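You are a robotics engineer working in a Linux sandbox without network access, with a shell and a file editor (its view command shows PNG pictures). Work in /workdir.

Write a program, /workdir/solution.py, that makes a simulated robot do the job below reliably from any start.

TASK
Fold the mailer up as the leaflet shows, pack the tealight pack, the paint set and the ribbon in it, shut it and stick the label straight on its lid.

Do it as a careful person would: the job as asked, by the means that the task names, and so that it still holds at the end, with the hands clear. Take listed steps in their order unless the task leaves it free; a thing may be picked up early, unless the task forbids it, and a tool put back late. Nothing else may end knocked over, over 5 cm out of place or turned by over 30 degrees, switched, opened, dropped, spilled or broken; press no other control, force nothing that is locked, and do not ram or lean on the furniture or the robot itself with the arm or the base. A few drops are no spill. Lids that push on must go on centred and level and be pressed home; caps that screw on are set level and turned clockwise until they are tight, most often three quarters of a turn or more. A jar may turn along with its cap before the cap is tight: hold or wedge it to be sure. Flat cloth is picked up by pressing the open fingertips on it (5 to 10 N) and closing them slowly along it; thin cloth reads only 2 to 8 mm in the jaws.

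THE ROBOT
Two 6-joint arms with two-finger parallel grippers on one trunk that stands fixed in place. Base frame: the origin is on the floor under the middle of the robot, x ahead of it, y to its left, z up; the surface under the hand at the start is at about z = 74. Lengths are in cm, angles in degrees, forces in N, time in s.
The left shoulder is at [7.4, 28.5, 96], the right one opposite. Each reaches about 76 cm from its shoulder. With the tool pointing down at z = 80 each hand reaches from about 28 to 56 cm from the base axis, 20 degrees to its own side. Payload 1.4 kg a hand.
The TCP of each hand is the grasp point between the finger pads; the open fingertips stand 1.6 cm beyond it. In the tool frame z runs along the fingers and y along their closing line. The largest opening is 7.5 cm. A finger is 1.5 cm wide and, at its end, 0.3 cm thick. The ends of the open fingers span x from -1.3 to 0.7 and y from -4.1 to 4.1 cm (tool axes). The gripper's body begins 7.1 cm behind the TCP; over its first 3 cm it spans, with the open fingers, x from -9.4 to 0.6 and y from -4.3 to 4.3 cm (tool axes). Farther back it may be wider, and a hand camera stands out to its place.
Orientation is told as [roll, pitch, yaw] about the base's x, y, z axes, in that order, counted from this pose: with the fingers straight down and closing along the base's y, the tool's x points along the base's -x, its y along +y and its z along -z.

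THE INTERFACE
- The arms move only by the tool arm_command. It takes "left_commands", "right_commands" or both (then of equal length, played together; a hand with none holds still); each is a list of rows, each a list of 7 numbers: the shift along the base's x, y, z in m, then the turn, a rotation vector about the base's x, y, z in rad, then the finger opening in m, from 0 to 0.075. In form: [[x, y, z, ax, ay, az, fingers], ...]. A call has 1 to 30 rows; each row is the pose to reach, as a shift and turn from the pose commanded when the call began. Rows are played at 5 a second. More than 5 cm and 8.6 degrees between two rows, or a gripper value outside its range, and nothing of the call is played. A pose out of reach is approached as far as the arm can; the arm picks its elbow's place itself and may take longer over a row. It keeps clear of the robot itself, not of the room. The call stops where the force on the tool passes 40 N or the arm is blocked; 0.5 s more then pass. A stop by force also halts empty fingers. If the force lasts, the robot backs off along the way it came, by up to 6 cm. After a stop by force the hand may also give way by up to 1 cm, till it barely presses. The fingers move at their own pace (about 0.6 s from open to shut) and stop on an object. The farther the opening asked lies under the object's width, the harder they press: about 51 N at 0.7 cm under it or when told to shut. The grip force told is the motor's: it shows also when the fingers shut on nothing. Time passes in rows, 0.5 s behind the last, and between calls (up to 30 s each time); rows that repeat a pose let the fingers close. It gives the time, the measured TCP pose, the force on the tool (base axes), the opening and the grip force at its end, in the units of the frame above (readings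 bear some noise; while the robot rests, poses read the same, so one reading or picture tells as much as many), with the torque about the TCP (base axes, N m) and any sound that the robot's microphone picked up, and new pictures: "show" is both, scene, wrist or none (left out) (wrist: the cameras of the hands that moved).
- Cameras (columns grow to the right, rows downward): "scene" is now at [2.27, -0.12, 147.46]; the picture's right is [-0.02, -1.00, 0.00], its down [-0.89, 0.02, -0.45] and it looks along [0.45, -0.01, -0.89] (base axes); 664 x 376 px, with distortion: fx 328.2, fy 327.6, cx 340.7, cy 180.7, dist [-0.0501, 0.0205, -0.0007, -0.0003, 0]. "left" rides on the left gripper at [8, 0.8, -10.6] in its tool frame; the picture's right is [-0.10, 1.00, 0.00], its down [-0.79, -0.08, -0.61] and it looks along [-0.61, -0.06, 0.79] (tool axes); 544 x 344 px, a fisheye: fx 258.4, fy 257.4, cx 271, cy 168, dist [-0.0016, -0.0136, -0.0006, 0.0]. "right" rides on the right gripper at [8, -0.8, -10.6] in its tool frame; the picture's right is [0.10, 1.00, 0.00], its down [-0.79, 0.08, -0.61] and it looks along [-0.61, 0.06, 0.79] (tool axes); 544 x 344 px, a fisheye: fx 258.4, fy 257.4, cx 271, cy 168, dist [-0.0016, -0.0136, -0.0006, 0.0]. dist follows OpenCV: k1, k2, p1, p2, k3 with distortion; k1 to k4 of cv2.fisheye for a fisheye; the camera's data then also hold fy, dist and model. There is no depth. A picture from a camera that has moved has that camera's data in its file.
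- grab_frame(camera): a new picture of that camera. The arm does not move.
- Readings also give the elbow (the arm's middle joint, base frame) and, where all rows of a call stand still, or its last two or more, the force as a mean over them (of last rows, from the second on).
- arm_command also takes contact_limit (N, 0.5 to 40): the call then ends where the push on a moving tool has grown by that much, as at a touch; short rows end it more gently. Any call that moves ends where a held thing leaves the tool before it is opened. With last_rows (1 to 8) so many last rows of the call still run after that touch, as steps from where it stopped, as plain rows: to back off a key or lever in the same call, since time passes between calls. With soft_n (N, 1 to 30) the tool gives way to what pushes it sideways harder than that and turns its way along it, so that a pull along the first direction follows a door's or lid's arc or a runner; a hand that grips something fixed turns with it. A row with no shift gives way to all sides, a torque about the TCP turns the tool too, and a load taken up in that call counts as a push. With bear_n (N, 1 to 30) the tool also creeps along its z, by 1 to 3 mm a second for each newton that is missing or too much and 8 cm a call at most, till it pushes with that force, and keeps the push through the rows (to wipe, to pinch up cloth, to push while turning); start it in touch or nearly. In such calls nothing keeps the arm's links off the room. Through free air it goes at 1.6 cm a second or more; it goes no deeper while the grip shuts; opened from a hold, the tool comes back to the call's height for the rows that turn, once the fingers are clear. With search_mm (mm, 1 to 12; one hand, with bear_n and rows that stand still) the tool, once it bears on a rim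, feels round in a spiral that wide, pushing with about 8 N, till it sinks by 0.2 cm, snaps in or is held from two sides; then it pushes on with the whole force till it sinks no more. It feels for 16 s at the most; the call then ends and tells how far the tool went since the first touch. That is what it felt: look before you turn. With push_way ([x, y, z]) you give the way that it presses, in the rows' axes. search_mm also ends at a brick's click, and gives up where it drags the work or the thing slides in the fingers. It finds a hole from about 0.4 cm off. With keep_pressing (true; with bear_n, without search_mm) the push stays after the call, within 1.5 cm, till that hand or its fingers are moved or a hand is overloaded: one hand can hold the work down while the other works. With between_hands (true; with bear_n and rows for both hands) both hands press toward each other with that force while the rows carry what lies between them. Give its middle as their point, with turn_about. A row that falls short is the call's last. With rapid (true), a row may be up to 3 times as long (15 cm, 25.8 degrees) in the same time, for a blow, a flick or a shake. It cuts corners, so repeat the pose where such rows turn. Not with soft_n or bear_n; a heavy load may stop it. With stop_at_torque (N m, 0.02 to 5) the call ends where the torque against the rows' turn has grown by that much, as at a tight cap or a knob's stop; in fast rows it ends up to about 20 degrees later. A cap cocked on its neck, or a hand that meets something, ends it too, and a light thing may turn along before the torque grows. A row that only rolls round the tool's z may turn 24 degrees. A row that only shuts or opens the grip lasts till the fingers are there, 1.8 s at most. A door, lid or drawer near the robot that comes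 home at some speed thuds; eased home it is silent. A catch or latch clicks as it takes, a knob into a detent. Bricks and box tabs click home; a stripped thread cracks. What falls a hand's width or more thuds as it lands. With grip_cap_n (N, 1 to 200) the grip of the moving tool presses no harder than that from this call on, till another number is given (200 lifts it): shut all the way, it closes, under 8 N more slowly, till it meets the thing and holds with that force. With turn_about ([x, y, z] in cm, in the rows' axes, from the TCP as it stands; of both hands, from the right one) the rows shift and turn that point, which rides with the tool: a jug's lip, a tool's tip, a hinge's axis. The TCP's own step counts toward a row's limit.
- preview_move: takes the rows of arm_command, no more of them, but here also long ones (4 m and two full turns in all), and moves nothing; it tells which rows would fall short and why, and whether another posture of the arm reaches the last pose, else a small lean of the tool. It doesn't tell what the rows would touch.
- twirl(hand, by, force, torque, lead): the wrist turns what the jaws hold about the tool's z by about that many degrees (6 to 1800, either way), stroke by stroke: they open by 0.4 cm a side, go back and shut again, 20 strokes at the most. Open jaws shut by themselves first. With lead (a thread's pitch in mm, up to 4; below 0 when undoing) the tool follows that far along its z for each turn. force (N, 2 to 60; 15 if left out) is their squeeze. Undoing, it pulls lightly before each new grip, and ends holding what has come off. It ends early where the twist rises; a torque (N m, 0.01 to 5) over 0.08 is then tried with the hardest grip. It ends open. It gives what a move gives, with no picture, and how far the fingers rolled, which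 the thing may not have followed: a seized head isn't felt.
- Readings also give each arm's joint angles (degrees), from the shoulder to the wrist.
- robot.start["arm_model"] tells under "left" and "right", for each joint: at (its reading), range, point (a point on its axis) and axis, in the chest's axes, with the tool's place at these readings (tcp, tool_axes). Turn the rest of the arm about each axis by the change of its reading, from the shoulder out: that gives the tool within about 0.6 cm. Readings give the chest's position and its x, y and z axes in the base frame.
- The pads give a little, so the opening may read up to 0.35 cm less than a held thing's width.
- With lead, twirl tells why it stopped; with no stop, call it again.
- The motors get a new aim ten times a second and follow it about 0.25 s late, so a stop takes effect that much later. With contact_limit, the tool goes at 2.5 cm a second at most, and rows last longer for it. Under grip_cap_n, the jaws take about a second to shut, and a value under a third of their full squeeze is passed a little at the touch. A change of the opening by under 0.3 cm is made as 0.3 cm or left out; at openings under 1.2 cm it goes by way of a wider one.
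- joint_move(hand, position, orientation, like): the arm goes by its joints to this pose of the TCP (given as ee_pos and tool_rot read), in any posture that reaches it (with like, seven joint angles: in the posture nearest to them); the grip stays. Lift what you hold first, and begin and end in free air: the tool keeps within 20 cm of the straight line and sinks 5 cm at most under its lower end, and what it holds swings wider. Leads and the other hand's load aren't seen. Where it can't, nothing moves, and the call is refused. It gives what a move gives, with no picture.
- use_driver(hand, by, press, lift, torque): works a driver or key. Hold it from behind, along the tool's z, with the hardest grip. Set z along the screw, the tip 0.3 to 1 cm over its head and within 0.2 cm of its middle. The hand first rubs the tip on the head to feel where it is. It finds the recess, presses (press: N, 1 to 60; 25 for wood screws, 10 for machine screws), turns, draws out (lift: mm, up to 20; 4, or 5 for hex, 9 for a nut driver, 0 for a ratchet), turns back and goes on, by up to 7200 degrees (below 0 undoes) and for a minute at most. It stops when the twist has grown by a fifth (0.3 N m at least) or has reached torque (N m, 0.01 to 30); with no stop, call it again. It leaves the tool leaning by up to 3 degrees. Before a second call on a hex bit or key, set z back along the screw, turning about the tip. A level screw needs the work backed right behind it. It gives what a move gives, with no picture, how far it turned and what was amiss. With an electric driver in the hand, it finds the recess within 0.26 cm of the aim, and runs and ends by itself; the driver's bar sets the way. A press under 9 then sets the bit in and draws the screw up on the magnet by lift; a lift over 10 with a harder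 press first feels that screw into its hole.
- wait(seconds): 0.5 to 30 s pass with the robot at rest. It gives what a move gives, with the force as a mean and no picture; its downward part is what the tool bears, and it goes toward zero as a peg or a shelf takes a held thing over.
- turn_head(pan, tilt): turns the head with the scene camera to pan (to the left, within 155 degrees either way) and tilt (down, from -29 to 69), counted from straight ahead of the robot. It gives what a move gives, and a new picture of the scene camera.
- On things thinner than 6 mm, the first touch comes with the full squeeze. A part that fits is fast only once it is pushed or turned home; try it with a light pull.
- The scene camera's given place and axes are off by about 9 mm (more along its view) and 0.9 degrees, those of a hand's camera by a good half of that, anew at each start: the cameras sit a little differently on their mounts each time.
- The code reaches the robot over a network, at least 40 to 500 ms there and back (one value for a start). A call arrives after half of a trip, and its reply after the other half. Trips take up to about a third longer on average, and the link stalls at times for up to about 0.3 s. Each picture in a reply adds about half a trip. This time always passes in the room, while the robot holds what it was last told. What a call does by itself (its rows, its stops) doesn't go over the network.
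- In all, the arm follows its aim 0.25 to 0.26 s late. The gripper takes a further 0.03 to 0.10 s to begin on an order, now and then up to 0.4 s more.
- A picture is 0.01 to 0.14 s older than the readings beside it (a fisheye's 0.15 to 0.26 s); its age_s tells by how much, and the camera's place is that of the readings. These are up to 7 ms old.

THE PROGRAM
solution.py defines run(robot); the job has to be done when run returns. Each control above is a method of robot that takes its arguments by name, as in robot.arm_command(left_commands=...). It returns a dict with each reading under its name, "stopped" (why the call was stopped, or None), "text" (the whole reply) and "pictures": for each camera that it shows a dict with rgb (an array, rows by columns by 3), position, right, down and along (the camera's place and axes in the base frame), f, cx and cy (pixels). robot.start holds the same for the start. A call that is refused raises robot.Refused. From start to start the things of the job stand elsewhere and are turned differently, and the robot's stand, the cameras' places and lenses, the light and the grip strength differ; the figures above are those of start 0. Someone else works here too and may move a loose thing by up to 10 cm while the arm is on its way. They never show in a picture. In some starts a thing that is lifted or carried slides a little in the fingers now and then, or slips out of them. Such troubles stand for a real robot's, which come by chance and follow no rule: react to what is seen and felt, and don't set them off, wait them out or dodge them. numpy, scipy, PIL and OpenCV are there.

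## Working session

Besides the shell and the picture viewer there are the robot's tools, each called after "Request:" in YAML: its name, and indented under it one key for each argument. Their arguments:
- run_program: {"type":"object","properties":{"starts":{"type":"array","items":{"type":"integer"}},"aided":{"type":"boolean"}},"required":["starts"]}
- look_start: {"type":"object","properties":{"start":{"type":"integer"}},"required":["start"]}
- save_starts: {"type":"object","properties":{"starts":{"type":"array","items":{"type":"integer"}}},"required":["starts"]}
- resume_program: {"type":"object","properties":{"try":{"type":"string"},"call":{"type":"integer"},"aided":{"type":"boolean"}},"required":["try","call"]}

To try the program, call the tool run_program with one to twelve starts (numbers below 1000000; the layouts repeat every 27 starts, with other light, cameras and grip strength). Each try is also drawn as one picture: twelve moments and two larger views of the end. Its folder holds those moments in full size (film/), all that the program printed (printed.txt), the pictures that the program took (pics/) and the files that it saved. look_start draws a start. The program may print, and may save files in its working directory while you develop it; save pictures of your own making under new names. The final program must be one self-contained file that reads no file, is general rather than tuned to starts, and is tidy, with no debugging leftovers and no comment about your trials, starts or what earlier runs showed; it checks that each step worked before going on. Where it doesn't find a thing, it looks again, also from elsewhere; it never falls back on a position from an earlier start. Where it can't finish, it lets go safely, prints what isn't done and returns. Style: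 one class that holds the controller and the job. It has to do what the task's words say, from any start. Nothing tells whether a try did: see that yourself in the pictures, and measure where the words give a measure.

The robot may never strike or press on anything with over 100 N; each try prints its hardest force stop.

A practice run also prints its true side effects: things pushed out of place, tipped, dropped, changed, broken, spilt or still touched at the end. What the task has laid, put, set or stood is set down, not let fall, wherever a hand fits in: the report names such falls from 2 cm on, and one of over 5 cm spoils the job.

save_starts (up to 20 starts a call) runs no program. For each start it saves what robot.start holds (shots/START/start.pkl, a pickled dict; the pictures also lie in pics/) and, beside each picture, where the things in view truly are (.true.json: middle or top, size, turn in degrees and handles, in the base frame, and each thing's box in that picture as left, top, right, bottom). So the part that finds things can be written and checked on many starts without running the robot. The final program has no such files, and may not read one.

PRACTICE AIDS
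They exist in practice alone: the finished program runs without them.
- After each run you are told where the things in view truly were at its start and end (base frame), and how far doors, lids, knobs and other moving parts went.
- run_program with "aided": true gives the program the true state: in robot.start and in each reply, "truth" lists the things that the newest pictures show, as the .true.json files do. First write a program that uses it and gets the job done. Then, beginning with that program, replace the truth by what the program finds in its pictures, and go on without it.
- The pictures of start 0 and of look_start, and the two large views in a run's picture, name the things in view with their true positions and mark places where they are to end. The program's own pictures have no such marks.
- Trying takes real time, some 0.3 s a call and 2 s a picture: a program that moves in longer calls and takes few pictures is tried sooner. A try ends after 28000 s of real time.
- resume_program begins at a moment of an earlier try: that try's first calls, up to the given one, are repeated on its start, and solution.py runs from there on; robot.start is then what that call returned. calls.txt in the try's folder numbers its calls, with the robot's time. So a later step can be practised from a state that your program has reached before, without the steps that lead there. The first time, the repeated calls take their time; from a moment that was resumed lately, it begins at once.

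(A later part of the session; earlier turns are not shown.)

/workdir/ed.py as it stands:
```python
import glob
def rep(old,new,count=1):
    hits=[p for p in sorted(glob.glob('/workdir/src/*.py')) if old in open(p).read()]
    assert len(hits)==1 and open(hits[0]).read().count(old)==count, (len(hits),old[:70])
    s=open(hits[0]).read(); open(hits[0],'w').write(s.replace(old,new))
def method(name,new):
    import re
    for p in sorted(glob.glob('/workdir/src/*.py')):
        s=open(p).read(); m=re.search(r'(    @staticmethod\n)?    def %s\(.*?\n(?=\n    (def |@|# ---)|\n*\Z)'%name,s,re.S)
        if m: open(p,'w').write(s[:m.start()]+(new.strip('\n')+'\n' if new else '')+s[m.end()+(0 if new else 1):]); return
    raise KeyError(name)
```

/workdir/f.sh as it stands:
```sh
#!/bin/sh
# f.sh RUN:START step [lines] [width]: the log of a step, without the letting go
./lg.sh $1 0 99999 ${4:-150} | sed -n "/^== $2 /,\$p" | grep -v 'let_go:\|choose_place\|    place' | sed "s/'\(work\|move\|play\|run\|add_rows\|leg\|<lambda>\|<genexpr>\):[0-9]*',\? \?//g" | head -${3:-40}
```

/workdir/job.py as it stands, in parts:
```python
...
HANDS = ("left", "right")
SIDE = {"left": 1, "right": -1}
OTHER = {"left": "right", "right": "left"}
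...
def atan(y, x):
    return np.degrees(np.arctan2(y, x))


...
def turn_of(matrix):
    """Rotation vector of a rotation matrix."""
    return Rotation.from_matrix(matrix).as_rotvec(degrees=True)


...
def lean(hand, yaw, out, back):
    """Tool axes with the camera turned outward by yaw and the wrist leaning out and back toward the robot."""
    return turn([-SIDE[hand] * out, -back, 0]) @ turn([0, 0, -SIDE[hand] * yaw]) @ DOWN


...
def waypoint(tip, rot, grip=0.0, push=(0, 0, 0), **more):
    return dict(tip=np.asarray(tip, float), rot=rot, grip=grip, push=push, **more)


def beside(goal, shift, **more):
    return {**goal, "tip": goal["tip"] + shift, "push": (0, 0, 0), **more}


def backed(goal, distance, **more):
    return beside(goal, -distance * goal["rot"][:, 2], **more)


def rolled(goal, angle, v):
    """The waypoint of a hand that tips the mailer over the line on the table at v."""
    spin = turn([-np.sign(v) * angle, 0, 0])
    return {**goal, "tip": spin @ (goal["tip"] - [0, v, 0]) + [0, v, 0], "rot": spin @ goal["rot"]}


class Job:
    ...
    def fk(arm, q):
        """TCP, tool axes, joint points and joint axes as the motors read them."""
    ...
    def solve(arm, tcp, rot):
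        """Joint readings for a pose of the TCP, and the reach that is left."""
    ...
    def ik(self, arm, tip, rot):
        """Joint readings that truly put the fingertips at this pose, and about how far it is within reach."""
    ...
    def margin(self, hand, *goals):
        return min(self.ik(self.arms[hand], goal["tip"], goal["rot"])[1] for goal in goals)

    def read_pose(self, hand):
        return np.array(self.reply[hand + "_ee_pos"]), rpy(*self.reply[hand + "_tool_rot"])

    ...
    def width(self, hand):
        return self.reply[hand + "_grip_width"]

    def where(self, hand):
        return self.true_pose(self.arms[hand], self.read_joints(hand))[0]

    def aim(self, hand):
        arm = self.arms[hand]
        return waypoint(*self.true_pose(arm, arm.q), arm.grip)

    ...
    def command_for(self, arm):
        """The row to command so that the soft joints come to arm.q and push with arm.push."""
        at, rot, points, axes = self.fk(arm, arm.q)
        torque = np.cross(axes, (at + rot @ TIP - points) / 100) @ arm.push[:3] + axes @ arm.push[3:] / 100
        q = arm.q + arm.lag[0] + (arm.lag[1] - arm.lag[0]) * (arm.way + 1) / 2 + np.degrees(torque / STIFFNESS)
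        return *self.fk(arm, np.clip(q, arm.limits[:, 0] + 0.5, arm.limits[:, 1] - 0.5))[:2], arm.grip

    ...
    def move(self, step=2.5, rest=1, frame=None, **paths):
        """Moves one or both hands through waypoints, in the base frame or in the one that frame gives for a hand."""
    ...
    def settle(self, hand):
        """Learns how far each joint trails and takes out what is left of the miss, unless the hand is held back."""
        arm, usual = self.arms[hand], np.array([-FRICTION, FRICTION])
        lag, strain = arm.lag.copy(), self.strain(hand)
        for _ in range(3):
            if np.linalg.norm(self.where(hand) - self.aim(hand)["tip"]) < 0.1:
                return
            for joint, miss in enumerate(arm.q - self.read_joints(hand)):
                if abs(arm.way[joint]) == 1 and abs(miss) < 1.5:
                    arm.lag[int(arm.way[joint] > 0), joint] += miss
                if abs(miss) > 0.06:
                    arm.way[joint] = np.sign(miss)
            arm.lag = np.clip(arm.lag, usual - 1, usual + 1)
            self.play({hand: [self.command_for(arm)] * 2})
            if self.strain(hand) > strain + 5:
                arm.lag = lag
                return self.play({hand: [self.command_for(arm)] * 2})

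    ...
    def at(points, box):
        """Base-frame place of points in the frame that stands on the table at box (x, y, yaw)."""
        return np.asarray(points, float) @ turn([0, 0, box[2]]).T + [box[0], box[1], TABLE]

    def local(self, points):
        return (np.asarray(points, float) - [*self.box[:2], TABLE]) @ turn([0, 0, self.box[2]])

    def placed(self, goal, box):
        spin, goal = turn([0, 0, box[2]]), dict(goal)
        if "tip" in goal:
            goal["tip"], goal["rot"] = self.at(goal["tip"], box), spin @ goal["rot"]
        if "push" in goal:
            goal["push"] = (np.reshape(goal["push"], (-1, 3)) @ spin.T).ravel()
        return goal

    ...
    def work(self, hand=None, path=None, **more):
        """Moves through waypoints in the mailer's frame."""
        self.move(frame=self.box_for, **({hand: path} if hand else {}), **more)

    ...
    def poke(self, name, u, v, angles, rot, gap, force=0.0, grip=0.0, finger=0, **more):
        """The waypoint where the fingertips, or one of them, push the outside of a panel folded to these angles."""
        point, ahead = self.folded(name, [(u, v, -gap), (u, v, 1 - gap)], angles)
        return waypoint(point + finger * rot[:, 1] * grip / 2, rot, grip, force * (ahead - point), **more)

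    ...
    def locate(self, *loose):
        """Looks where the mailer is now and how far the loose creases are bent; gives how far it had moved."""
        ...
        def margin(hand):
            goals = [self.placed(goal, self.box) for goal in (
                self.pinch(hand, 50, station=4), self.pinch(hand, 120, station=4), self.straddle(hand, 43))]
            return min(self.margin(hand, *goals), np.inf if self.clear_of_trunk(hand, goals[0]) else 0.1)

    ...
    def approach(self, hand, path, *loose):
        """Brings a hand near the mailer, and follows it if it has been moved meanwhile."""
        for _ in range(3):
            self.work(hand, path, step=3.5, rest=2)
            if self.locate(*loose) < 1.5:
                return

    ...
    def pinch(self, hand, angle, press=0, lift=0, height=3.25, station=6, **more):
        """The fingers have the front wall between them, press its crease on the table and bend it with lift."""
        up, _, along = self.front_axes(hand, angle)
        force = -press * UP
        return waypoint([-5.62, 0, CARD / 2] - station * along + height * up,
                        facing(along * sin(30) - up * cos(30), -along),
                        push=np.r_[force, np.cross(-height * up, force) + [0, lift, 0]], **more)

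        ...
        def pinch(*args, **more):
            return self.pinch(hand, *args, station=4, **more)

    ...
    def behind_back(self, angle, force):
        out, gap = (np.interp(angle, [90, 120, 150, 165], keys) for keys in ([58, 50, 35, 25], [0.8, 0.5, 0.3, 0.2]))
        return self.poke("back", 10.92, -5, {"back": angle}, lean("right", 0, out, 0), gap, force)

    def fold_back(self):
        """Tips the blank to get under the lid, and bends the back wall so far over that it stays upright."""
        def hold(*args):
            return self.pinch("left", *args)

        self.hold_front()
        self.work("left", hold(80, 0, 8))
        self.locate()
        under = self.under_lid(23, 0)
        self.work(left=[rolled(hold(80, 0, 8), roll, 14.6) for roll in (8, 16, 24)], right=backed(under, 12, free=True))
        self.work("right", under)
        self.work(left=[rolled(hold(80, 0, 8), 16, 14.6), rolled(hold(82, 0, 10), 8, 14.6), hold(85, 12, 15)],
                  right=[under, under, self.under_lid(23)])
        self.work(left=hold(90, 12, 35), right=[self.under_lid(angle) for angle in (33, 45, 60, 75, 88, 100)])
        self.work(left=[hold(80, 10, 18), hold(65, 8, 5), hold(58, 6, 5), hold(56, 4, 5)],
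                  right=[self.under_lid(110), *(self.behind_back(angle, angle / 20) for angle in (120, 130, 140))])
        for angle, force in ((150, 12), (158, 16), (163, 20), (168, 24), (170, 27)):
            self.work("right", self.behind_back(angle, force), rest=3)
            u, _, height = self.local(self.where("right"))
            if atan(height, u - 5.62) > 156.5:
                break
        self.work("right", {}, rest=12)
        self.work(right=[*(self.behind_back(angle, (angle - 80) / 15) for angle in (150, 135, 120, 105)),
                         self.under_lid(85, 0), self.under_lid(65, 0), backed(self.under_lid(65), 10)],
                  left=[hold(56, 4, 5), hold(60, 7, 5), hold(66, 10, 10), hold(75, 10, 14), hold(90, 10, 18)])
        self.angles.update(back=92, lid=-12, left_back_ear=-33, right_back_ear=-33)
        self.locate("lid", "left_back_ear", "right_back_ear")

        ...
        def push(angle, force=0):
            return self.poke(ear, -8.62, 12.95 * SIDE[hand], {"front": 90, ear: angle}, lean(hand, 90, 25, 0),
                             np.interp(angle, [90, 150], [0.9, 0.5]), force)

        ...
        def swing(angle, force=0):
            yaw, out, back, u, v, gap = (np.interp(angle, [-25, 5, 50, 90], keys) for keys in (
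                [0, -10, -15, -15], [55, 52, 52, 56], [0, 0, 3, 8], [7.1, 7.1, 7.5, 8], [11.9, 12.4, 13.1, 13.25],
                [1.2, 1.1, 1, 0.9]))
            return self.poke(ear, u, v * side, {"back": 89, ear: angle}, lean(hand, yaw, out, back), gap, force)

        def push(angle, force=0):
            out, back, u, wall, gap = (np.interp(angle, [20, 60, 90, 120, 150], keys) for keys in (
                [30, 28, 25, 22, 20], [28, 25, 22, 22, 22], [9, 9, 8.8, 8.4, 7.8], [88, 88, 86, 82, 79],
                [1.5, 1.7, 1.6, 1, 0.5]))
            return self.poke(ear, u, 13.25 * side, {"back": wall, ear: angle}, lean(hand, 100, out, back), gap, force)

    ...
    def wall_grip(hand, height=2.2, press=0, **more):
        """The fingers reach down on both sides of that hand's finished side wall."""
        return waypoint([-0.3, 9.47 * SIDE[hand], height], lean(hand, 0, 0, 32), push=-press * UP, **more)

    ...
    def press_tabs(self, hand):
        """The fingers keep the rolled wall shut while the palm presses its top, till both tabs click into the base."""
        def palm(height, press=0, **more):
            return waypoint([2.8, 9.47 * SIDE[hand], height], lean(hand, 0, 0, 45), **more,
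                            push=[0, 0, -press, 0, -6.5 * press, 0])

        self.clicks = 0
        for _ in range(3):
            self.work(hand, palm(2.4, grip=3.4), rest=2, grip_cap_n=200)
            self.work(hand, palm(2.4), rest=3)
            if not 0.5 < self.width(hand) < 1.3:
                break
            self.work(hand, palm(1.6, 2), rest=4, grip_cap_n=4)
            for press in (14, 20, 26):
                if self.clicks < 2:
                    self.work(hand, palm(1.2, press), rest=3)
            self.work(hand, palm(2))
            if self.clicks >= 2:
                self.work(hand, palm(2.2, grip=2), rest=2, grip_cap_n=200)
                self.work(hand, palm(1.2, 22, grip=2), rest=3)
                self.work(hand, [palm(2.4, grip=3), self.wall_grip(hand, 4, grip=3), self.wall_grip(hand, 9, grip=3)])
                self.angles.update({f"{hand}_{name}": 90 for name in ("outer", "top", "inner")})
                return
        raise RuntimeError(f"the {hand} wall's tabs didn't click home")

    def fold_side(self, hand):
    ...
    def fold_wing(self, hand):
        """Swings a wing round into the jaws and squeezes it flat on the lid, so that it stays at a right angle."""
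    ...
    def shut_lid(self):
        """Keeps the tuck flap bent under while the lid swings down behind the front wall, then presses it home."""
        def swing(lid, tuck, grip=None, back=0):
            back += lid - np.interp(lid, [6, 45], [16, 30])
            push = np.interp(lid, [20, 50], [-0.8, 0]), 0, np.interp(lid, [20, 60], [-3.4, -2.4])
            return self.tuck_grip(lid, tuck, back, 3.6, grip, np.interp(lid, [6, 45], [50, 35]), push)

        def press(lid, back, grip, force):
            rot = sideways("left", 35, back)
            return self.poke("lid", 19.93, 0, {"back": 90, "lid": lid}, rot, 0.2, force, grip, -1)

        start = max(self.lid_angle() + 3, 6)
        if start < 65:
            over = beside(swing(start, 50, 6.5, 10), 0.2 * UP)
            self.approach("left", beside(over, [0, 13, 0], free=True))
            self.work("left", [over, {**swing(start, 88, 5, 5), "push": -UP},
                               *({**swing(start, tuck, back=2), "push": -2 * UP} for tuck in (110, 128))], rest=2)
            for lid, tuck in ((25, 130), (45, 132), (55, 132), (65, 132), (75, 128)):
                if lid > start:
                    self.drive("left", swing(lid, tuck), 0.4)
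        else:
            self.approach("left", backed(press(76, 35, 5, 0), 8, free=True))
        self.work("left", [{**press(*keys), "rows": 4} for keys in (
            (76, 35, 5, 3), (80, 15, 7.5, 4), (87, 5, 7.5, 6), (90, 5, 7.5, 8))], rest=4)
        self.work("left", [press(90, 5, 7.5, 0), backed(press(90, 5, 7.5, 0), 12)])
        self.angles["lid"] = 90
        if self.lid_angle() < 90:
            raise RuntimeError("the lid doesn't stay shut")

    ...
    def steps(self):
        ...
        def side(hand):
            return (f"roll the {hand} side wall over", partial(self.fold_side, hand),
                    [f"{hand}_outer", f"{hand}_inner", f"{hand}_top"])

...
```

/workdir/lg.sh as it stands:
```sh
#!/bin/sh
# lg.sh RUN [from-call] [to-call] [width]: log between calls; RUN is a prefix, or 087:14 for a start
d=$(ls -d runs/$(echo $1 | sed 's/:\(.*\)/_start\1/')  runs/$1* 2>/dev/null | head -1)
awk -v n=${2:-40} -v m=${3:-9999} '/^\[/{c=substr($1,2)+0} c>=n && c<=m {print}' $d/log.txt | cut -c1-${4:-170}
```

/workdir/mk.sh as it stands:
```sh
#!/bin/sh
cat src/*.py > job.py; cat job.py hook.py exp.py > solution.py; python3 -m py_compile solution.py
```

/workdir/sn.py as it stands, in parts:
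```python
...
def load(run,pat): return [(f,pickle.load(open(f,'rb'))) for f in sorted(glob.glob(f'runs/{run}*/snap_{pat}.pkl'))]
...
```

Request:
resume_program:
  try: "110_start68"
  call: 299
  aided: true

```text
start 68: the program ran to its end; ended at 358 s after 28 calls; force stops 0; side effects: parcel front is still touched; parcel right side is still touched; parcel right inner is still touched; picture: runs/112_start68/film.png
truly, at the start (base frame, cm): mailer middle [32.1, 11.3, 74.1], turned -100.0 degrees; tealight pack middle [30.1, -22.8, 75.9], turned -103.0 degrees; mailer inside top [32.5, 11.2, 74.3], turned -100.0 degrees; paint set middle [38.7, -25.2, 75.9], turned -110.0 degrees; ribbon middle [47.4, -27.7, 75.8], turned -106.0 degrees; label middle [39.5, 46.0, 81.5], turned -90.0 degrees; mailer front wall middle [23.5, 12.8, 74.1], turned to 0.0 degrees (shut 90.0, open 0.0); mailer right front ear middle [21.6, 0.9, 74.1], turned to -0.0 degrees (shut 90.0, open 0.0); mailer right outer wall middle [30.0, -1.5, 74.1], turned to -0.0 degrees (shut 90.0, open 0.0); mailer right wall top middle [29.4, -5.0, 74.1], turned to 0.0 degrees (shut 90.0, open 0.0); mailer left front ear middle [25.6, 24.6, 74.1], turned to -0.0 degrees (shut 90.0, open 0.0); mailer back wall middle [40.8, 9.8, 74.1], turned to -0.0 degrees (shut 90.0, open 0.0); mailer left outer wall middle [34.3, 24.1, 74.1], turned to -0.0 degrees (shut 90.0, open 0.0); mailer right back ear middle [38.7, -2.0, 74.1], turned to 0.0 degrees (shut 90.0, open 0.0); mailer right inner wall middle [28.8, -8.3, 74.1], turned to 0.0 degrees (shut 90.0, open 0.0); mailer left wall top middle [34.9, 27.5, 74.1], turned to 0.0 degrees (shut 90.0, open 0.0)
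truly, at the end (base frame, cm): mailer middle [38.2, 7.2, 74.2], turned -88.0 degrees; tealight pack middle [30.1, -22.8, 75.9], turned -103.0 degrees; mailer inside top [38.6, 7.2, 74.3], turned -88.0 degrees; paint set middle [38.7, -25.2, 75.9], turned -110.0 degrees; ribbon middle [47.4, -27.7, 75.8], turned -106.0 degrees; label middle [39.5, 46.0, 81.5], turned -90.0 degrees; mailer right inner wall middle [38.4, -2.0, 77.6], turned to 111.2 degrees (shut 90.0, open 0.0); mailer right outer wall middle [38.5, -2.7, 77.3], turned to 90.0 degrees (shut 90.0, open 0.0); mailer right back ear middle [41.5, -2.3, 77.1], turned to 89.6 degrees (shut 90.0, open 0.0); mailer right wall top middle [38.4, -2.3, 80.6], turned to 68.8 degrees (shut 90.0, open 0.0); mailer right front ear middle [35.1, -2.4, 77.3], turned to 89.6 degrees (shut 90.0, open 0.0); mailer left front ear middle [32.0, 19.0, 77.2], turned to -0.3 degrees (shut 90.0, open 0.0); mailer front wall middle [32.3, 7.0, 77.3], turned to 86.2 degrees (shut 90.0, open 0.0); mailer right lid wing middle [45.2, -3.7, 85.9], turned to -3.0 degrees (shut 90.0, open 0.0); mailer left outer wall middle [37.8, 20.2, 74.2], turned to 0.6 degrees (shut 90.0, open 0.0); mailer back wall middle [43.8, 7.3, 77.3], turned to 91.0 degrees (shut 90.0, open 0.0)
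truly, parts that move: mailer front wall turns from 90 (shut) to 0 (open) degrees: 0 at the start, 0 to 118.1 on the way, 86.2 at the end; mailer right front ear turns from 90 (shut) to 0 (open) degrees: -0 at the start, -0 to 169.8 on the way, 89.6 at the end; mailer right outer wall turns from 90 (shut) to 0 (open) degrees: -0 at the start, -0 to 90 on the way, 90 at the end; mailer right wall top turns from 90 (shut) to 0 (open) degrees: 0 at the start, 0 to 96.6 on the way, 68.8 at the end; mailer left front ear turns from 90 (shut) to 0 (open) degrees: -0 at the start, -0.3 to -0 on the way, -0.3 at the end; mailer back wall turns from 90 (shut) to 0 (open) degrees: -0 at the start, -1.3 to 161.6 on the way, 91 at the end; mailer left outer wall turns from 90 (shut) to 0 (open) degrees: -0 at the start, -0 to 2.6 on the way, 0.6 at the end; mailer right back ear turns from 90 (shut) to 0 (open) degrees: 0 at the start, -74.4 to 161.7 on the way, 89.6 at the end
```

```bash
cd /workdir && tail -n +4 runs/112_start68/log.txt | cut -c1-150; python3 - <<'E'
import pickle,glob,cv2,numpy as np,sys
sys.path.insert(0,'/workdir'); import job
fs=sorted(glob.glob('/workdir/runs/112_start68/snap_*press*'))
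cv2.imwrite('/workdir/view/a.png',np.hstack([pickle.load(open(f,'rb'))['camera'].rgb[...,::-1] for f in fs]))
E
```

```text
[304] roll_side:1234  F=82 lo=3 lt=9 li=3 | d[0.3,0.6,0] tilt15 L[-5.9,7.0,5.7]F[0,0,5]g0.2/58 R[-4.7,-25.4,7.4]F[0,-2,2]g0.0/45
[306] roll_side:1235   | d[0.3,0.6,0] tilt15 R[-1.3,-20.4,3.9]F[0,0,1]g0.0/45
[308] roll_side:1236  ri=7 rt=8 F=87 lo=1 ro=16 lt=1 | d[0.0,0.5,0] L[-6.0,6.4,3.3]F[-2,5,13]g0.2/58
    fit 2 moved [-0.06  0.5   0.23] err [-0.07  0.01 -0.06] {} 223 0
[311] roll_side:1239  rfe=90 ri=61 ro=88 rt=89 | d[0.1,-0.0,0] R[-0.7,-8.8,2.7]F[0,0,1]g3.8/0
[313] press_tabs:1865  ri=57 rt=97 | d[0.1,-0.0,1] R[2.8,-8.9,2.8]F[0,0,2]g3.4/0
[315] press_tabs:1866  ri=111 ro=90 rt=69 | d[0.3,-0.0,1] R[2.9,-9.5,2.8]F[0,1,2]g0.8/58
[319] press_tabs:1868   | d[0.3,-0.0,1] R[2.9,-9.5,2.9]F[1,1,-4]g0.8/59
[321] press_tabs:1869  ro=88 ri=92 | d[0.3,-0.0,1] R[2.9,-9.3,3.1]F[0,2,0]g3.5/0
[323] press_tabs:1870  ri=111 ro=90 | d[0.3,-0.0,1] R[2.9,-9.5,3.1]F[0,1,0]g0.8/58
[325] press_tabs:1871   | d[0.3,-0.0,1] R[2.8,-9.5,3.0]F[0,0,4]g0.8/58
    fit 2 moved [0.18 0.01 0.43] err [-0.09  0.02 -0.21] {'lid': -13} 126 11
== change call 327 t=358 cpu=1 [38.29  7.06  0.75] li=3 lbe=-38 F=86 B=91 L=-10 rfe=90 ro=90 rt=69 rbe=90 rw=-3 ri=111
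```

View /workdir/view/a.png

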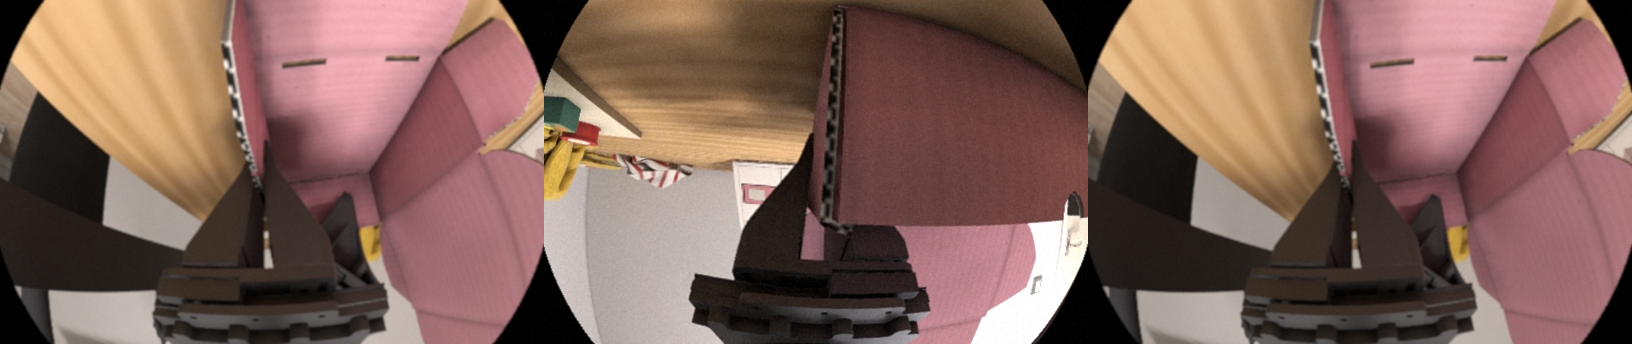

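```bash
cd /workdir && ./f.sh 110:78 rfe 32 190 | grep -v 'fit 2 moved.*{}'; grep -h 'place' runs/110_start78/log.txt | head -3
```

```text
== rfe call 142 t=201 cpu=8 [ 41.01  16.14 -10.92] F=62
[144] hold_front:1040   | d[0.2,-0.0,0] L[-9.6,6.0,12.5]F[0,1,0]g2.9/0
[147] hold_front:1042   | d[0.2,0.0,-0] L[-9.2,5.9,6.6]F[0,0,0]g2.9/0
[151] hold_front:1044   | d[0.2,0.0,-0] L[-6.9,6.2,3.0]F[0,1,1]g0.2/53
[153] hold_front:1047  F=89 | d[0.1,0.0,-0] L[-5.7,6.2,3.3]F[0,0,6]g0.2/53
[156] hold_front:1054  F=87 | d[-0.0,-0.0,-0] L[-5.8,6.3,3.2]F[1,1,9]g0.2/53
[158] fold_front_ear:1138   | d[-0.0,-0.0,-0] R[-8.0,-16.0,11.3]F[-1,0,0]g0.0/37
[161] fold_front_ear:1139  rfe=172 | d[0.1,0.0,0] R[-4.8,-6.1,3.3]F[2,-2,2]g0.0/37
[163] fold_front_ear:1140  rfe=96 | d[0.1,0.0,0] R[-2.7,-15.2,11.1]F[2,1,0]g0.0/38
    fit 2 moved [0.08 0.06 0.39] err [-0.02  0.05 -0.08] {'lid': 0} 207 4
    is_bent right_front_ear True
== back call 165 t=230 cpu=9 [ 41.17  16.28 -10.3 ] F=86 rfe=96
[168] hold_front:1054   | d[0.0,-0.0,0] L[-5.8,6.2,3.2]F[1,0,7]g0.2/54
[170] fold_back:1098  F=79 | d[-0.2,-0.1,0] L[-6.2,6.0,3.4]F[2,0,0]g0.2/53
[173] fold_back:1101  F=85 lo=3 lt=13 li=9 | d[1.1,1.8,6] tilt25 L[-6.0,8.2,7.1]F[0,0,2]g0.2/52 R[17.6,-16.9,8.7]F[-1,0,1]g0.0/37
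[175] fold_back:1102   | d[1.1,1.8,6] tilt25 R[21.2,-6.1,5.1]F[-2,-2,1]g0.0/37
[177] fold_back:1103  rw=24 F=92 L=6 lt=1 li=1 B=12 | d[0.4,0.8,2] tilt8 L[-6.1,6.7,3.2]F[-1,3,13]g0.2/53 R[21.1,-6.2,4.4]F[-1,-2,0]g0.0/37
[179] fold_back:1105  rw=17 F=90 lo=1 B=106 | d[0.1,0.6,1] L[-6.0,6.6,3.2]F[0,2,11]g0.2/53 R[3.7,-6.0,9.2]F[3,-1,-1]g0.0/37
[181] fold_back:1106  rbe=-4 F=56 B=139 L=0 | d[-0.1,0.5,1] L[-7.8,6.4,2.8]F[-9,5,17]g0.2/53 R[1.2,-4.9,4.3]F[3,-1,6]g0.0/37
[183] fold_back:1109  rbe=-14 B=143 L=-7 | d[-0.1,0.5,1] R[0.6,-5.0,3.7]F[3,-2,11]g0.0/38
[185] fold_back:1109  rbe=-23 B=147 L=-11 | d[-0.1,0.5,1] R[0.3,-5.1,3.2]F[5,-3,18]g0.0/37
[189] fold_back:1109  B=142 L=-4 rbe=-18 | d[-0.1,0.4,1] R[1.1,-3.1,4.1]F[2,-2,5]g0.0/36 stopped in row 5 (right hand): the arm was blocked; the commanded pose is now the measured stopped in
TROUBLE ['fold_back:1109', ] RuntimeError('a move was cut short: stopped in row 4 (right hand): the arm was blocked; the commanded
    relocated [ 36.28  17.01 -26.39] {'back': 84, 'lid': 0}
TROUBLE ['fold_back:1097', 'hold_front:1040', 'approach:949', 'straight:245'] RuntimeError("the left hand can't reach [31. 26.
    relocated [ 36.3   17.   -26.37] {'back': 84, 'lid': 0}
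TROUBLE ['fold_back:1097', 'hold_front:1040', 'approach:949', 'straight:245'] RuntimeError("the left hand can't reach [31. 26.
    relocated [ 36.27  17.   -26.33] {'back': 84, 'lid': 0}
FAILED back
[59] choose_place:779   | d[0.0,0.0,0] L[-1.9,25.8,21.8]F[0,0,0]g7.5/0 R[-13.9,-57.3,21.8]F[0,0,0]g7.5/0
    place [ 41.5  16.  -11. ]
[64] choose_place:779   | d[0.0,0.0,-0] L[-1.8,25.8,21.8]F[-2,0,-1]g7.5/0 R[-13.9,-57.3,21.8]F[0,0,1]g7.5/0
```

```bash
cd /workdir && python3 - <<'E'
import pickle,numpy as np,job
from job import *
np.set_printoptions(suppress=True,precision=1,linewidth=150)
class R: pass
r=R(); r.start=pickle.load(open('shots/0/start.pkl','rb')); j=Job(r); a=j.arms['right']
def off(box,goal,actual):
    g=j.placed(goal,box); a.q=j.ik(a,g['tip'],g['rot'])[0]; a.push=np.r_[g['push'],0,0,0][:6]; tcp,rot,_=j.command_for(a)
    qa=j.ik(a,j.at(actual,box),g['rot'])[0]; t2,r2=j.fk(a,qa)[:2]
    print(box,'dist %.1f rot %.1f'%(np.linalg.norm(tcp-t2),np.linalg.norm(turn_of(rot@r2.T))),j.solve(a,tcp,rot)[0]-qa,qa,'m%.1f'%j.margin('right',g))
off([41.2,16.3,-10.3],j.behind_back(158,16),[0.3,-5.1,3.2])
off([41.2,16.3,-10.3],j.behind_back(163,20),[0.1,-5.1,3.0])
off([38.2,6.1,0],j.behind_back(168,24),[-0.4,-5.2,2.2])
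off([38.2,6.1,0],j.behind_back(170,27),[-0.6,-5.2,1.5])
off([39.5,0,0],j.behind_back(170,27),[-0.6,-5.2,1.5])
E
grep -h 'blocked' runs/*/log.txt | sed 's/.*\] \([a-z_]*\):.*\(stopped in row [0-9]* ([a-z]* hand): the arm was blocked[^;]*\).*/\1 \2/' | sed 's/row [0-9]*//' | sort | uniq -c | sort -rn | head; grep -h blocked runs/110_start78/calls.txt | head -3 | cut -c1-400; for s in 56 63 64 67 73 76 80; do grep -h 'fold_back:1109' runs/110_start$s/log.txt | tail -2 | cut -c22-120; done
```

```text
[41.2, 16.3, -10.3] dist 12.2 rot 20.9 [ 1.6  7.8  2.6 10.7  1.9 -2.2] [40.2 54.4 76.6 25.2 71.7 54.4] m7.2
[41.2, 16.3, -10.3] dist 14.4 rot 24.1 [ 1.6  9.7  3.4 11.1  3.6 -2.5] [41.1 56.  72.5 30.4 73.9 54.4] m6.3
[38.2, 6.1, 0] dist 12.4 rot 22.6 [ 0.7 10.2  2.2  9.1  8.5 -2.9] [32.7 45.1 94.3 26.4 69.2 35.3] m11.4
[38.2, 6.1, 0] dist 13.1 rot 24.5 [ 0.5 10.7  2.  10.2 10.2 -3.4] [32.8 45.8 95.2 24.9 69.2 35.4] m11.5
[39.5, 0, 0] dist 11.6 rot 22.2 [ 0.5 10.2  1.7  8.1 11.  -3.2] [24.6 43.2 99.8 26.  67.4 26.8] m12.8
      2 shut_lid stopped in  (left hand): the arm was blocked
      2 TROUBLE ['shut_lid:1527', 'drive:415', 'move:1759', 'move:267', 'play:1753', 'play:336'] RuntimeError('a move was cut short: stopped in  (left hand): the arm was blocked; the commanded pose is now the measured one')
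      1 shut_lid stopped in  (left hand): the arm was blocked (hand on something outside)
      1 fold_back stopped in  (right hand): the arm was blocked
      1 TROUBLE ['fold_back:1109', 'work:404', 'move:1759', 'move:267', 'play:1753', 'play:336'] RuntimeError('a move was cut short: stopped in  (right hand): the arm was blocked; the commanded pose is now the measured one')
 rbe=-29 B=149 L=-15 | d[-0.5,1.2,0] R[-0.0,-5.2,2.8]F[6,-2,22]g0.0/42
 rbe=-40 B=152 L=-19 | d[-0.5,1.2,0] R[-0.2,-5.3,2.3]F[6,-2,26]g0.0/42
 rbe=-32 B=150 L=-13 | d[-0.4,0.6,-0] R[-0.2,-5.2,2.7]F[6,-1,22]g0.0/41
 rbe=-44 rw=7 B=153 L=-19 | d[-0.4,0.6,-0] R[-0.4,-5.3,2.1]F[6,-1,26]g0.0/41
 rbe=-34 B=150 L=-16 | d[0.1,1.1,0] R[0.7,-5.1,3.1]F[5,-3,22]g0.0/44
 rbe=-55 rw=10 B=157 L=-27 | d[0.1,1.1,0] R[0.4,-5.2,2.1]F[5,-3,27]g0.0/44
 rbe=-34 B=151 L=-16 | d[-0.3,0.6,0] R[-0.0,-5.2,2.8]F[5,-2,21]g0.0/44
 rbe=-54 rw=9 B=156 L=-26 | d[-0.3,0.6,0] R[-0.3,-5.3,2.2]F[6,-3,26]g0.0/45
 rbe=-34 B=151 L=-16 | d[-0.6,0.7,-0] R[-0.2,-5.5,2.9]F[7,-2,23]g0.0/44
 rbe=-53 rw=-3 B=156 L=-24 | d[-0.6,0.7,-0] R[-0.6,-5.6,2.0]F[4,-2,27]g0.0/44
 rbe=-39 rw=13 L=-18 B=152 | d[-0.4,1.5,1] R[-0.1,-7.4,2.5]F[6,-6,26]g0.0/44
 rbe=-63 rw=6 L=-33 B=160 | d[-0.4,1.5,1] R[-0.5,-7.1,1.4]F[6,-5,28]g0.0/44
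 rbe=-30 B=150 L=-16 | d[-0.3,0.9,-0] R[-0.1,-5.2,2.9]F[6,-4,23]g0.0/42
 rbe=-43 rw=9 B=153 L=-20 | d[-0.3,0.9,-0] R[-0.4,-5.3,2.3]F[6,-3,27]g0.0/42
```

```bash
cd /workdir && python3 - <<'E'
import pickle,numpy as np,job
from job import *
np.set_printoptions(suppress=True,precision=1,linewidth=150)
class R: pass
r=R(); r.start=pickle.load(open('shots/0/start.pkl','rb')); j=Job(r); a=j.arms['right']
def off(box,angle,f,actual,out,back):
    goal={**j.behind_back(angle,f),'rot':lean('right',0,out,back)}
    g=j.placed(goal,box); a.q=j.ik(a,g['tip'],g['rot'])[0]; a.push=np.r_[g['push'],0,0,0][:6]; tcp,rot,_=j.command_for(a)
    qa=j.ik(a,j.at(actual,box),g['rot'])[0]; t2,r2=j.fk(a,qa)[:2]
    print(box,f,out,back,'dist %.1f rot %.1f'%(np.linalg.norm(tcp-t2),np.linalg.norm(turn_of(rot@r2.T))),j.solve(a,tcp,rot)[0]-qa,'m%.1f'%j.margin('right',g))
for out,back in ((18,0),(12,0),(12,5),(6,5)):
  off([41.2,16.3,-10.3],168,24,[0.,-5.1,2.6],out,back)
  off([39.5,0,0],170,27,[-0.6,-5.2,1.5],out,back)
E
```

```text
[41.2, 16.3, -10.3] 24 18 0 dist 15.1 rot 24.1 [ 1.3 11.3  3.8  8.6  4.7 -2.2] m3.6
[39.5, 0, 0] 27 18 0 dist 10.8 rot 20.2 [ 0.4 10.3  1.6  6.8  8.2 -2.5] m11.6
[41.2, 16.3, -10.3] 24 12 0 dist 13.9 rot 21.1 [ 1.3 11.6  2.9  6.4  3.4 -1.6] m1.5
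[39.5, 0, 0] 27 12 0 dist 10.1 rot 18.1 [ 0.4 10.4  1.4  5.4  5.8 -1.8] m10.3
[41.2, 16.3, -10.3] 24 12 5 dist 14.5 rot 23.0 [ 1.3 11.3  3.8  7.8  1.4 -1.6] m2.8
[39.5, 0, 0] 27 12 5 dist 11.1 rot 21.1 [ 0.4 10.3  2.   8.4  4.4 -1.9] m12.3
[41.2, 16.3, -10.3] 24 6 5 dist 13.2 rot 19.7 [ 1.3 11.9  2.   5.7  0.  -1. ] m0.5
[39.5, 0, 0] 27 6 5 dist 10.2 rot 18.8 [ 0.3 10.3  1.8  6.5  2.  -1.2] m10.9
```

```bash
cd /workdir && for s in 56 63 64; do grep -h 'shut_lid:1527' runs/110_start$s/log.txt | sed 's/shut_lid:1527//; s/g[0-9].*//' | cut -c7-90 | tr '\n' ';' | sed 's/  */ /g'; echo; done; cat > e1.py <<'E'
from ed import *
rep('''([58, 50, 35, 25], [0.8, 0.5, 0.3, 0.2])''','''([58, 50, 26, 12], [0.8, 0.5, 0.3, 0.2])''')
rep('''            u, _, height = self.local(self.where("right"))
            if atan(height, u - 5.62) > 156.5:
                break
''','''            u, _, height = self.local(self.where("right"))
            behind = np.linalg.norm(self.arms["right"].sent[0] - self.read_pose("right")[0])
            if atan(height, u - 5.62) > 156.5 or behind > 12:
                break
''')
rep('''((150, 12), (158, 16), (163, 20), (168, 24), (170, 27))''','''((150, 12), (158, 17), (161, 20), (163, 22), (166, 24), (168, 27))''')
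method('drive','''
    def drive(self, hand, goal, tolerance=0.5):
        """Goes to a waypoint against a crease, the harder the farther it falls short; gives what is still missing."""
        self.work(hand, goal)
        arm = self.arms[hand]
        way = arm.push[:3] / np.linalg.norm(arm.push[:3])
        for left in range(4, -1, -1):
            miss = (self.aim(hand)["tip"] - self.where(hand)) @ way
            if miss < tolerance or not left:
                return miss
            self.move(**{hand: dict(push=arm.push[:3] + way * min(1.3 * miss, 2.5))})
''')
rep('''                if lid > start:
                    self.drive("left", swing(lid, tuck), 0.4)
''','''                if lid > start and self.drive("left", swing(lid, tuck), 0.4) > 1.3:
                    self.work("left", [beside(goal, 0) for goal in (swing(start, 120), swing(start, 88, 5, 5), over)]
                              + [beside(over, [0, 13, 0])])
                    for hand in HANDS[:2 * (lid < 50)]:
                        self.fold_wing(hand)
                    raise RuntimeError("something is in the lid's way")
''')
method('roll_side','''
    def side_poke(self, hand, outer, inner, out, grip, gap, force, radius=4.3):
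        """The inner finger pushes the side flap's last panel, with its first and its other creases bent this far."""
        angles = {hand + "_outer": outer, hand + "_top": inner / 2, hand + "_inner": inner / 2}
        return self.poke(hand + "_inner", -1.3, SIDE[hand] * (16.83 + radius), angles, lean(hand, 0, out, 34), gap,
                         force, grip, SIDE[hand], step=1.2)

    def lift_side(self, hand):
        """Tips the mailer to get under the side flap and raises it."""
        holder, under = OTHER[hand], self.side_poke(hand, 20, 12, 50, 0, 1, 0, 4)
        if holder == "left":
            tip_up = [rolled(self.pinch(holder, 82, 0, 8), angle, 14.6) for angle in (8, 16)]
            set_down = [rolled(self.pinch(holder, 86, 0, 15), 8, 14.6), self.pinch(holder, 86, 12, 18)]
        else:
            tip_up = [rolled(self.wall_grip(holder, press=3), angle, -9.97) for angle in (7, 14)]
            set_down = [rolled(self.wall_grip(holder, press=5), 7, -9.97), self.wall_grip(holder, press=10)]
        aside = waypoint([-3, 30 * SIDE[hand], 16], under["rot"], free=True)
        self.work(**{holder: tip_up, hand: [aside, backed(under, 7)]})
        self.work(hand, under)
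        self.work(holder, set_down)
        self.angles.update({f"{hand}_outer": 17, f"{hand}_top": 8, f"{hand}_inner": 7})
        self.locate()

    def roll_side(self, hand):
        """Rolls the side flap over the ears, from flat or from where it has sprung back to."""
        roll = partial(self.side_poke, hand)
        if self.angles.get(hand + "_outer", 0) < 30:
            self.lift_side(hand)
            path = [roll(45, 25, 45, 0, 0.8, 0.8), roll(70, 40, 35, 0, 0.6, 1.2), roll(88, 55, 25, 2, 0.4, 1.6),
                    roll(90, 80, 20, 6, 0.3, 2)]
        else:
            self.approach(hand, backed(roll(45, 80, 25, 6, 1.5, 0), 5, free=True, step=3))
            path = [roll(45, 90, 25, 6, 1, 0), roll(60, 100, 20, 6, 0.3, 2), roll(78, 100, 18, 6, 0.3, 2)]
        self.angles.update({f"{hand}_outer": 46, f"{hand}_top": 50, f"{hand}_inner": 50})
        self.work(hand, path + [roll(90, 105, 15, 5.8, 0.3, 2), roll(90, 130, 10, 4.6, 0.3, 1),
                                self.wall_grip(hand, 2.6, 1, grip=3.8)])
''')
rep('''        for _ in range(3):
            self.work(hand, palm(2.4, grip=3.4), rest=2, grip_cap_n=200)
            self.work(hand, palm(2.4), rest=3)
            if not 0.5 < self.width(hand) < 1.3:
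                break
''','''        for height in (2.6, 3.4, 2.4, 3.4):
            self.work(hand, palm(height, grip=3.4), rest=2, grip_cap_n=200)
            self.work(hand, palm(height), rest=3)
            if not 0.5 < self.width(hand) < 1.3:
                continue
''')
rep('''                return
        raise RuntimeError(f"the {hand} wall's tabs didn't click home")''','''                return
        self.work(hand, [palm(2.6, grip=4), self.wall_grip(hand, 3, grip=5), self.side_poke(hand, 80, 105, 15, 6, 1, 0),
                         self.side_poke(hand, 50, 85, 25, 6, 2, 0)], grip_cap_n=200)
        raise RuntimeError(f"the {hand} wall's tabs didn't click home")''')
rep('''                    [f"{hand}_outer", f"{hand}_inner", f"{hand}_top"])''','''                    [f"{hand}_outer", f"{hand}_inner"])''')
E
python3 e1.py; cat > exp.py <<'E'
RESUME=[('110_start68','rside'),('110_start78','back'),('110_start70','front'),('110_start76','tea'),('110_start67','tea'),('110_start73','tea'),('110_start80','lw')]
def fix(j):
    if j.robot.n == 299:
        def press_tabs(hand):
            del j.press_tabs
            j.width = lambda hand: 2.0
            try: j.press_tabs(hand)
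            finally: del j.width
        j.press_tabs = press_tabs
E
./mk.sh; grep -h '^== \(front\|tea\) ' runs/110_start{70,67,73}/log.txt | cut -c1-30
```

```text
 T=129 L=23 | d[-0.0,0.1,1] L[0.9,-0.2,13.6]F[2,-1,5]; T=131 L=40 | d[-0.0,0.1,1] L[-0.7,-0.3,11.6]F[1,0,4]; | d[-0.0,0.1,1] L[-0.7,-0.3,11.5]F[0,0,5]; L=50 | d[-0.0,0.1,1] L[-1.5,-0.2,10.3]F[0,1,4]; L=61 | d[-0.0,0.1,1] L[-2.1,-0.3,8.8]F[-1,1,5]; L=72 | d[-0.0,0.1,1] L[-2.5,-0.3,7.3]F[1,0,3];
 T=130 L=19 | d[-0.2,-0.0,1] L[1.3,0.1,13.9]F[1,-1,3]; | d[-0.2,-0.0,1] L[1.2,0.1,13.8]F[1,0,4]; | d[-0.3,0.1,1] L[1.1,0.1,13.7]F[0,0,3]; T=137 L=34 | d[-0.3,0.1,1] L[-0.1,0.0,11.9]F[-1,0,3]; | d[-0.3,0.1,1] L[-0.2,-0.0,11.8]F[1,0,5]; | d[-0.3,0.1,1] L[-0.3,-0.0,11.8]F[1,0,5]; L=36 | d[-0.3,0.1,1] L[-0.4,0.0,11.6]F[0,0,4]; | d[-0.3,0.1,1] L[-0.4,0.1,11.5]F[0,-2,6]; L=48 | d[-0.3,0.1,1] L[-1.1,0.1,10.3]F[0,0,3]; | d[-0.3,0.1,1] L[-1.1,0.1,10.3]F[-2,0,3]; T=140 L=61 | d[-0.0,-0.0,1] L[-1.4,-0.1,8.7]F[-1,1,4]; T=136 L=73 | d[0.2,-0.0,1] L[-1.8,-0.0,7.1]F[1,0,3];
 T=124 L=22 | d[-0.2,-0.2,-0] L[0.7,-0.6,14.1]F[1,0,6]; | d[-0.2,-0.2,-0] L[0.6,-0.6,13.9]F[0,-1,4]; L=24 | d[-0.2,-0.2,-0] L[0.5,-0.6,13.8]F[0,0,4]; T=128 L=38 | d[-0.2,-0.2,1] L[-0.9,-0.6,12.0]F[0,0,4]; | d[-0.2,-0.2,1] L[-1.0,-0.6,11.9]F[1,-1,4]; L=40 | d[-0.2,-0.2,1] L[-1.1,-0.5,11.8]F[1,-2,4]; | d[-0.2,-0.1,1] L[-1.2,-0.4,11.7]F[0,0,4]; T=126 L=45 | d[-0.2,-0.1,-0] L[-1.5,-0.3,11.3]F[1,-2,4]; L=57 | d[-0.2,-0.1,-0] L[-2.3,-0.3,10.0]F[0,0,2]; T=124 L=68 | d[0.1,-0.2,1] L[-2.6,-0.3,8.4]F[0,0,3]; L=73 | d[0.3,-0.2,1] L[-2.8,-0.4,7.5]F[0,0,2];
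== front call 57 t=77 cpu=7 [3
== front call 57 t=92 cpu=7 [4
== tea call 305 t=469 cpu=14 [
== front call 57 t=78 cpu=8 [ 
== tea call 467 t=590 cpu=18 [
```

```bash
cd /workdir && cat exp.py && wc -l src/*.py hook.py && ./mk.sh && python3 -c "import solution" && ls runs | tail -20
```

```text
RESUME=[('110_start68','rside'),('110_start78','back'),('110_start70','front'),('110_start76','tea'),('110_start67','tea'),('110_start73','tea'),('110_start80','lw')]
def fix(j):
    if j.robot.n == 299:
        def press_tabs(hand):
            del j.press_tabs
            j.width = lambda hand: 2.0
            try: j.press_tabs(hand)
            finally: del j.width
        j.press_tabs = press_tabs
   151 src/1_head.py
   288 src/2_motion.py
   492 src/3_sight.py
   401 src/4_fold.py
   130 src/5_pack.py
   130 src/6_lid.py
    98 src/7_label.py
    77 src/8_job.py
   111 hook.py
  1878 total
106_start13
106_start22
106_start24
106_start25
106_start7
107_start22
108_start7
109_start7
110_start56
110_start63
110_start64
110_start67
110_start68
110_start70
110_start73
110_start76
110_start78
110_start80
111_start16
112_start68
```

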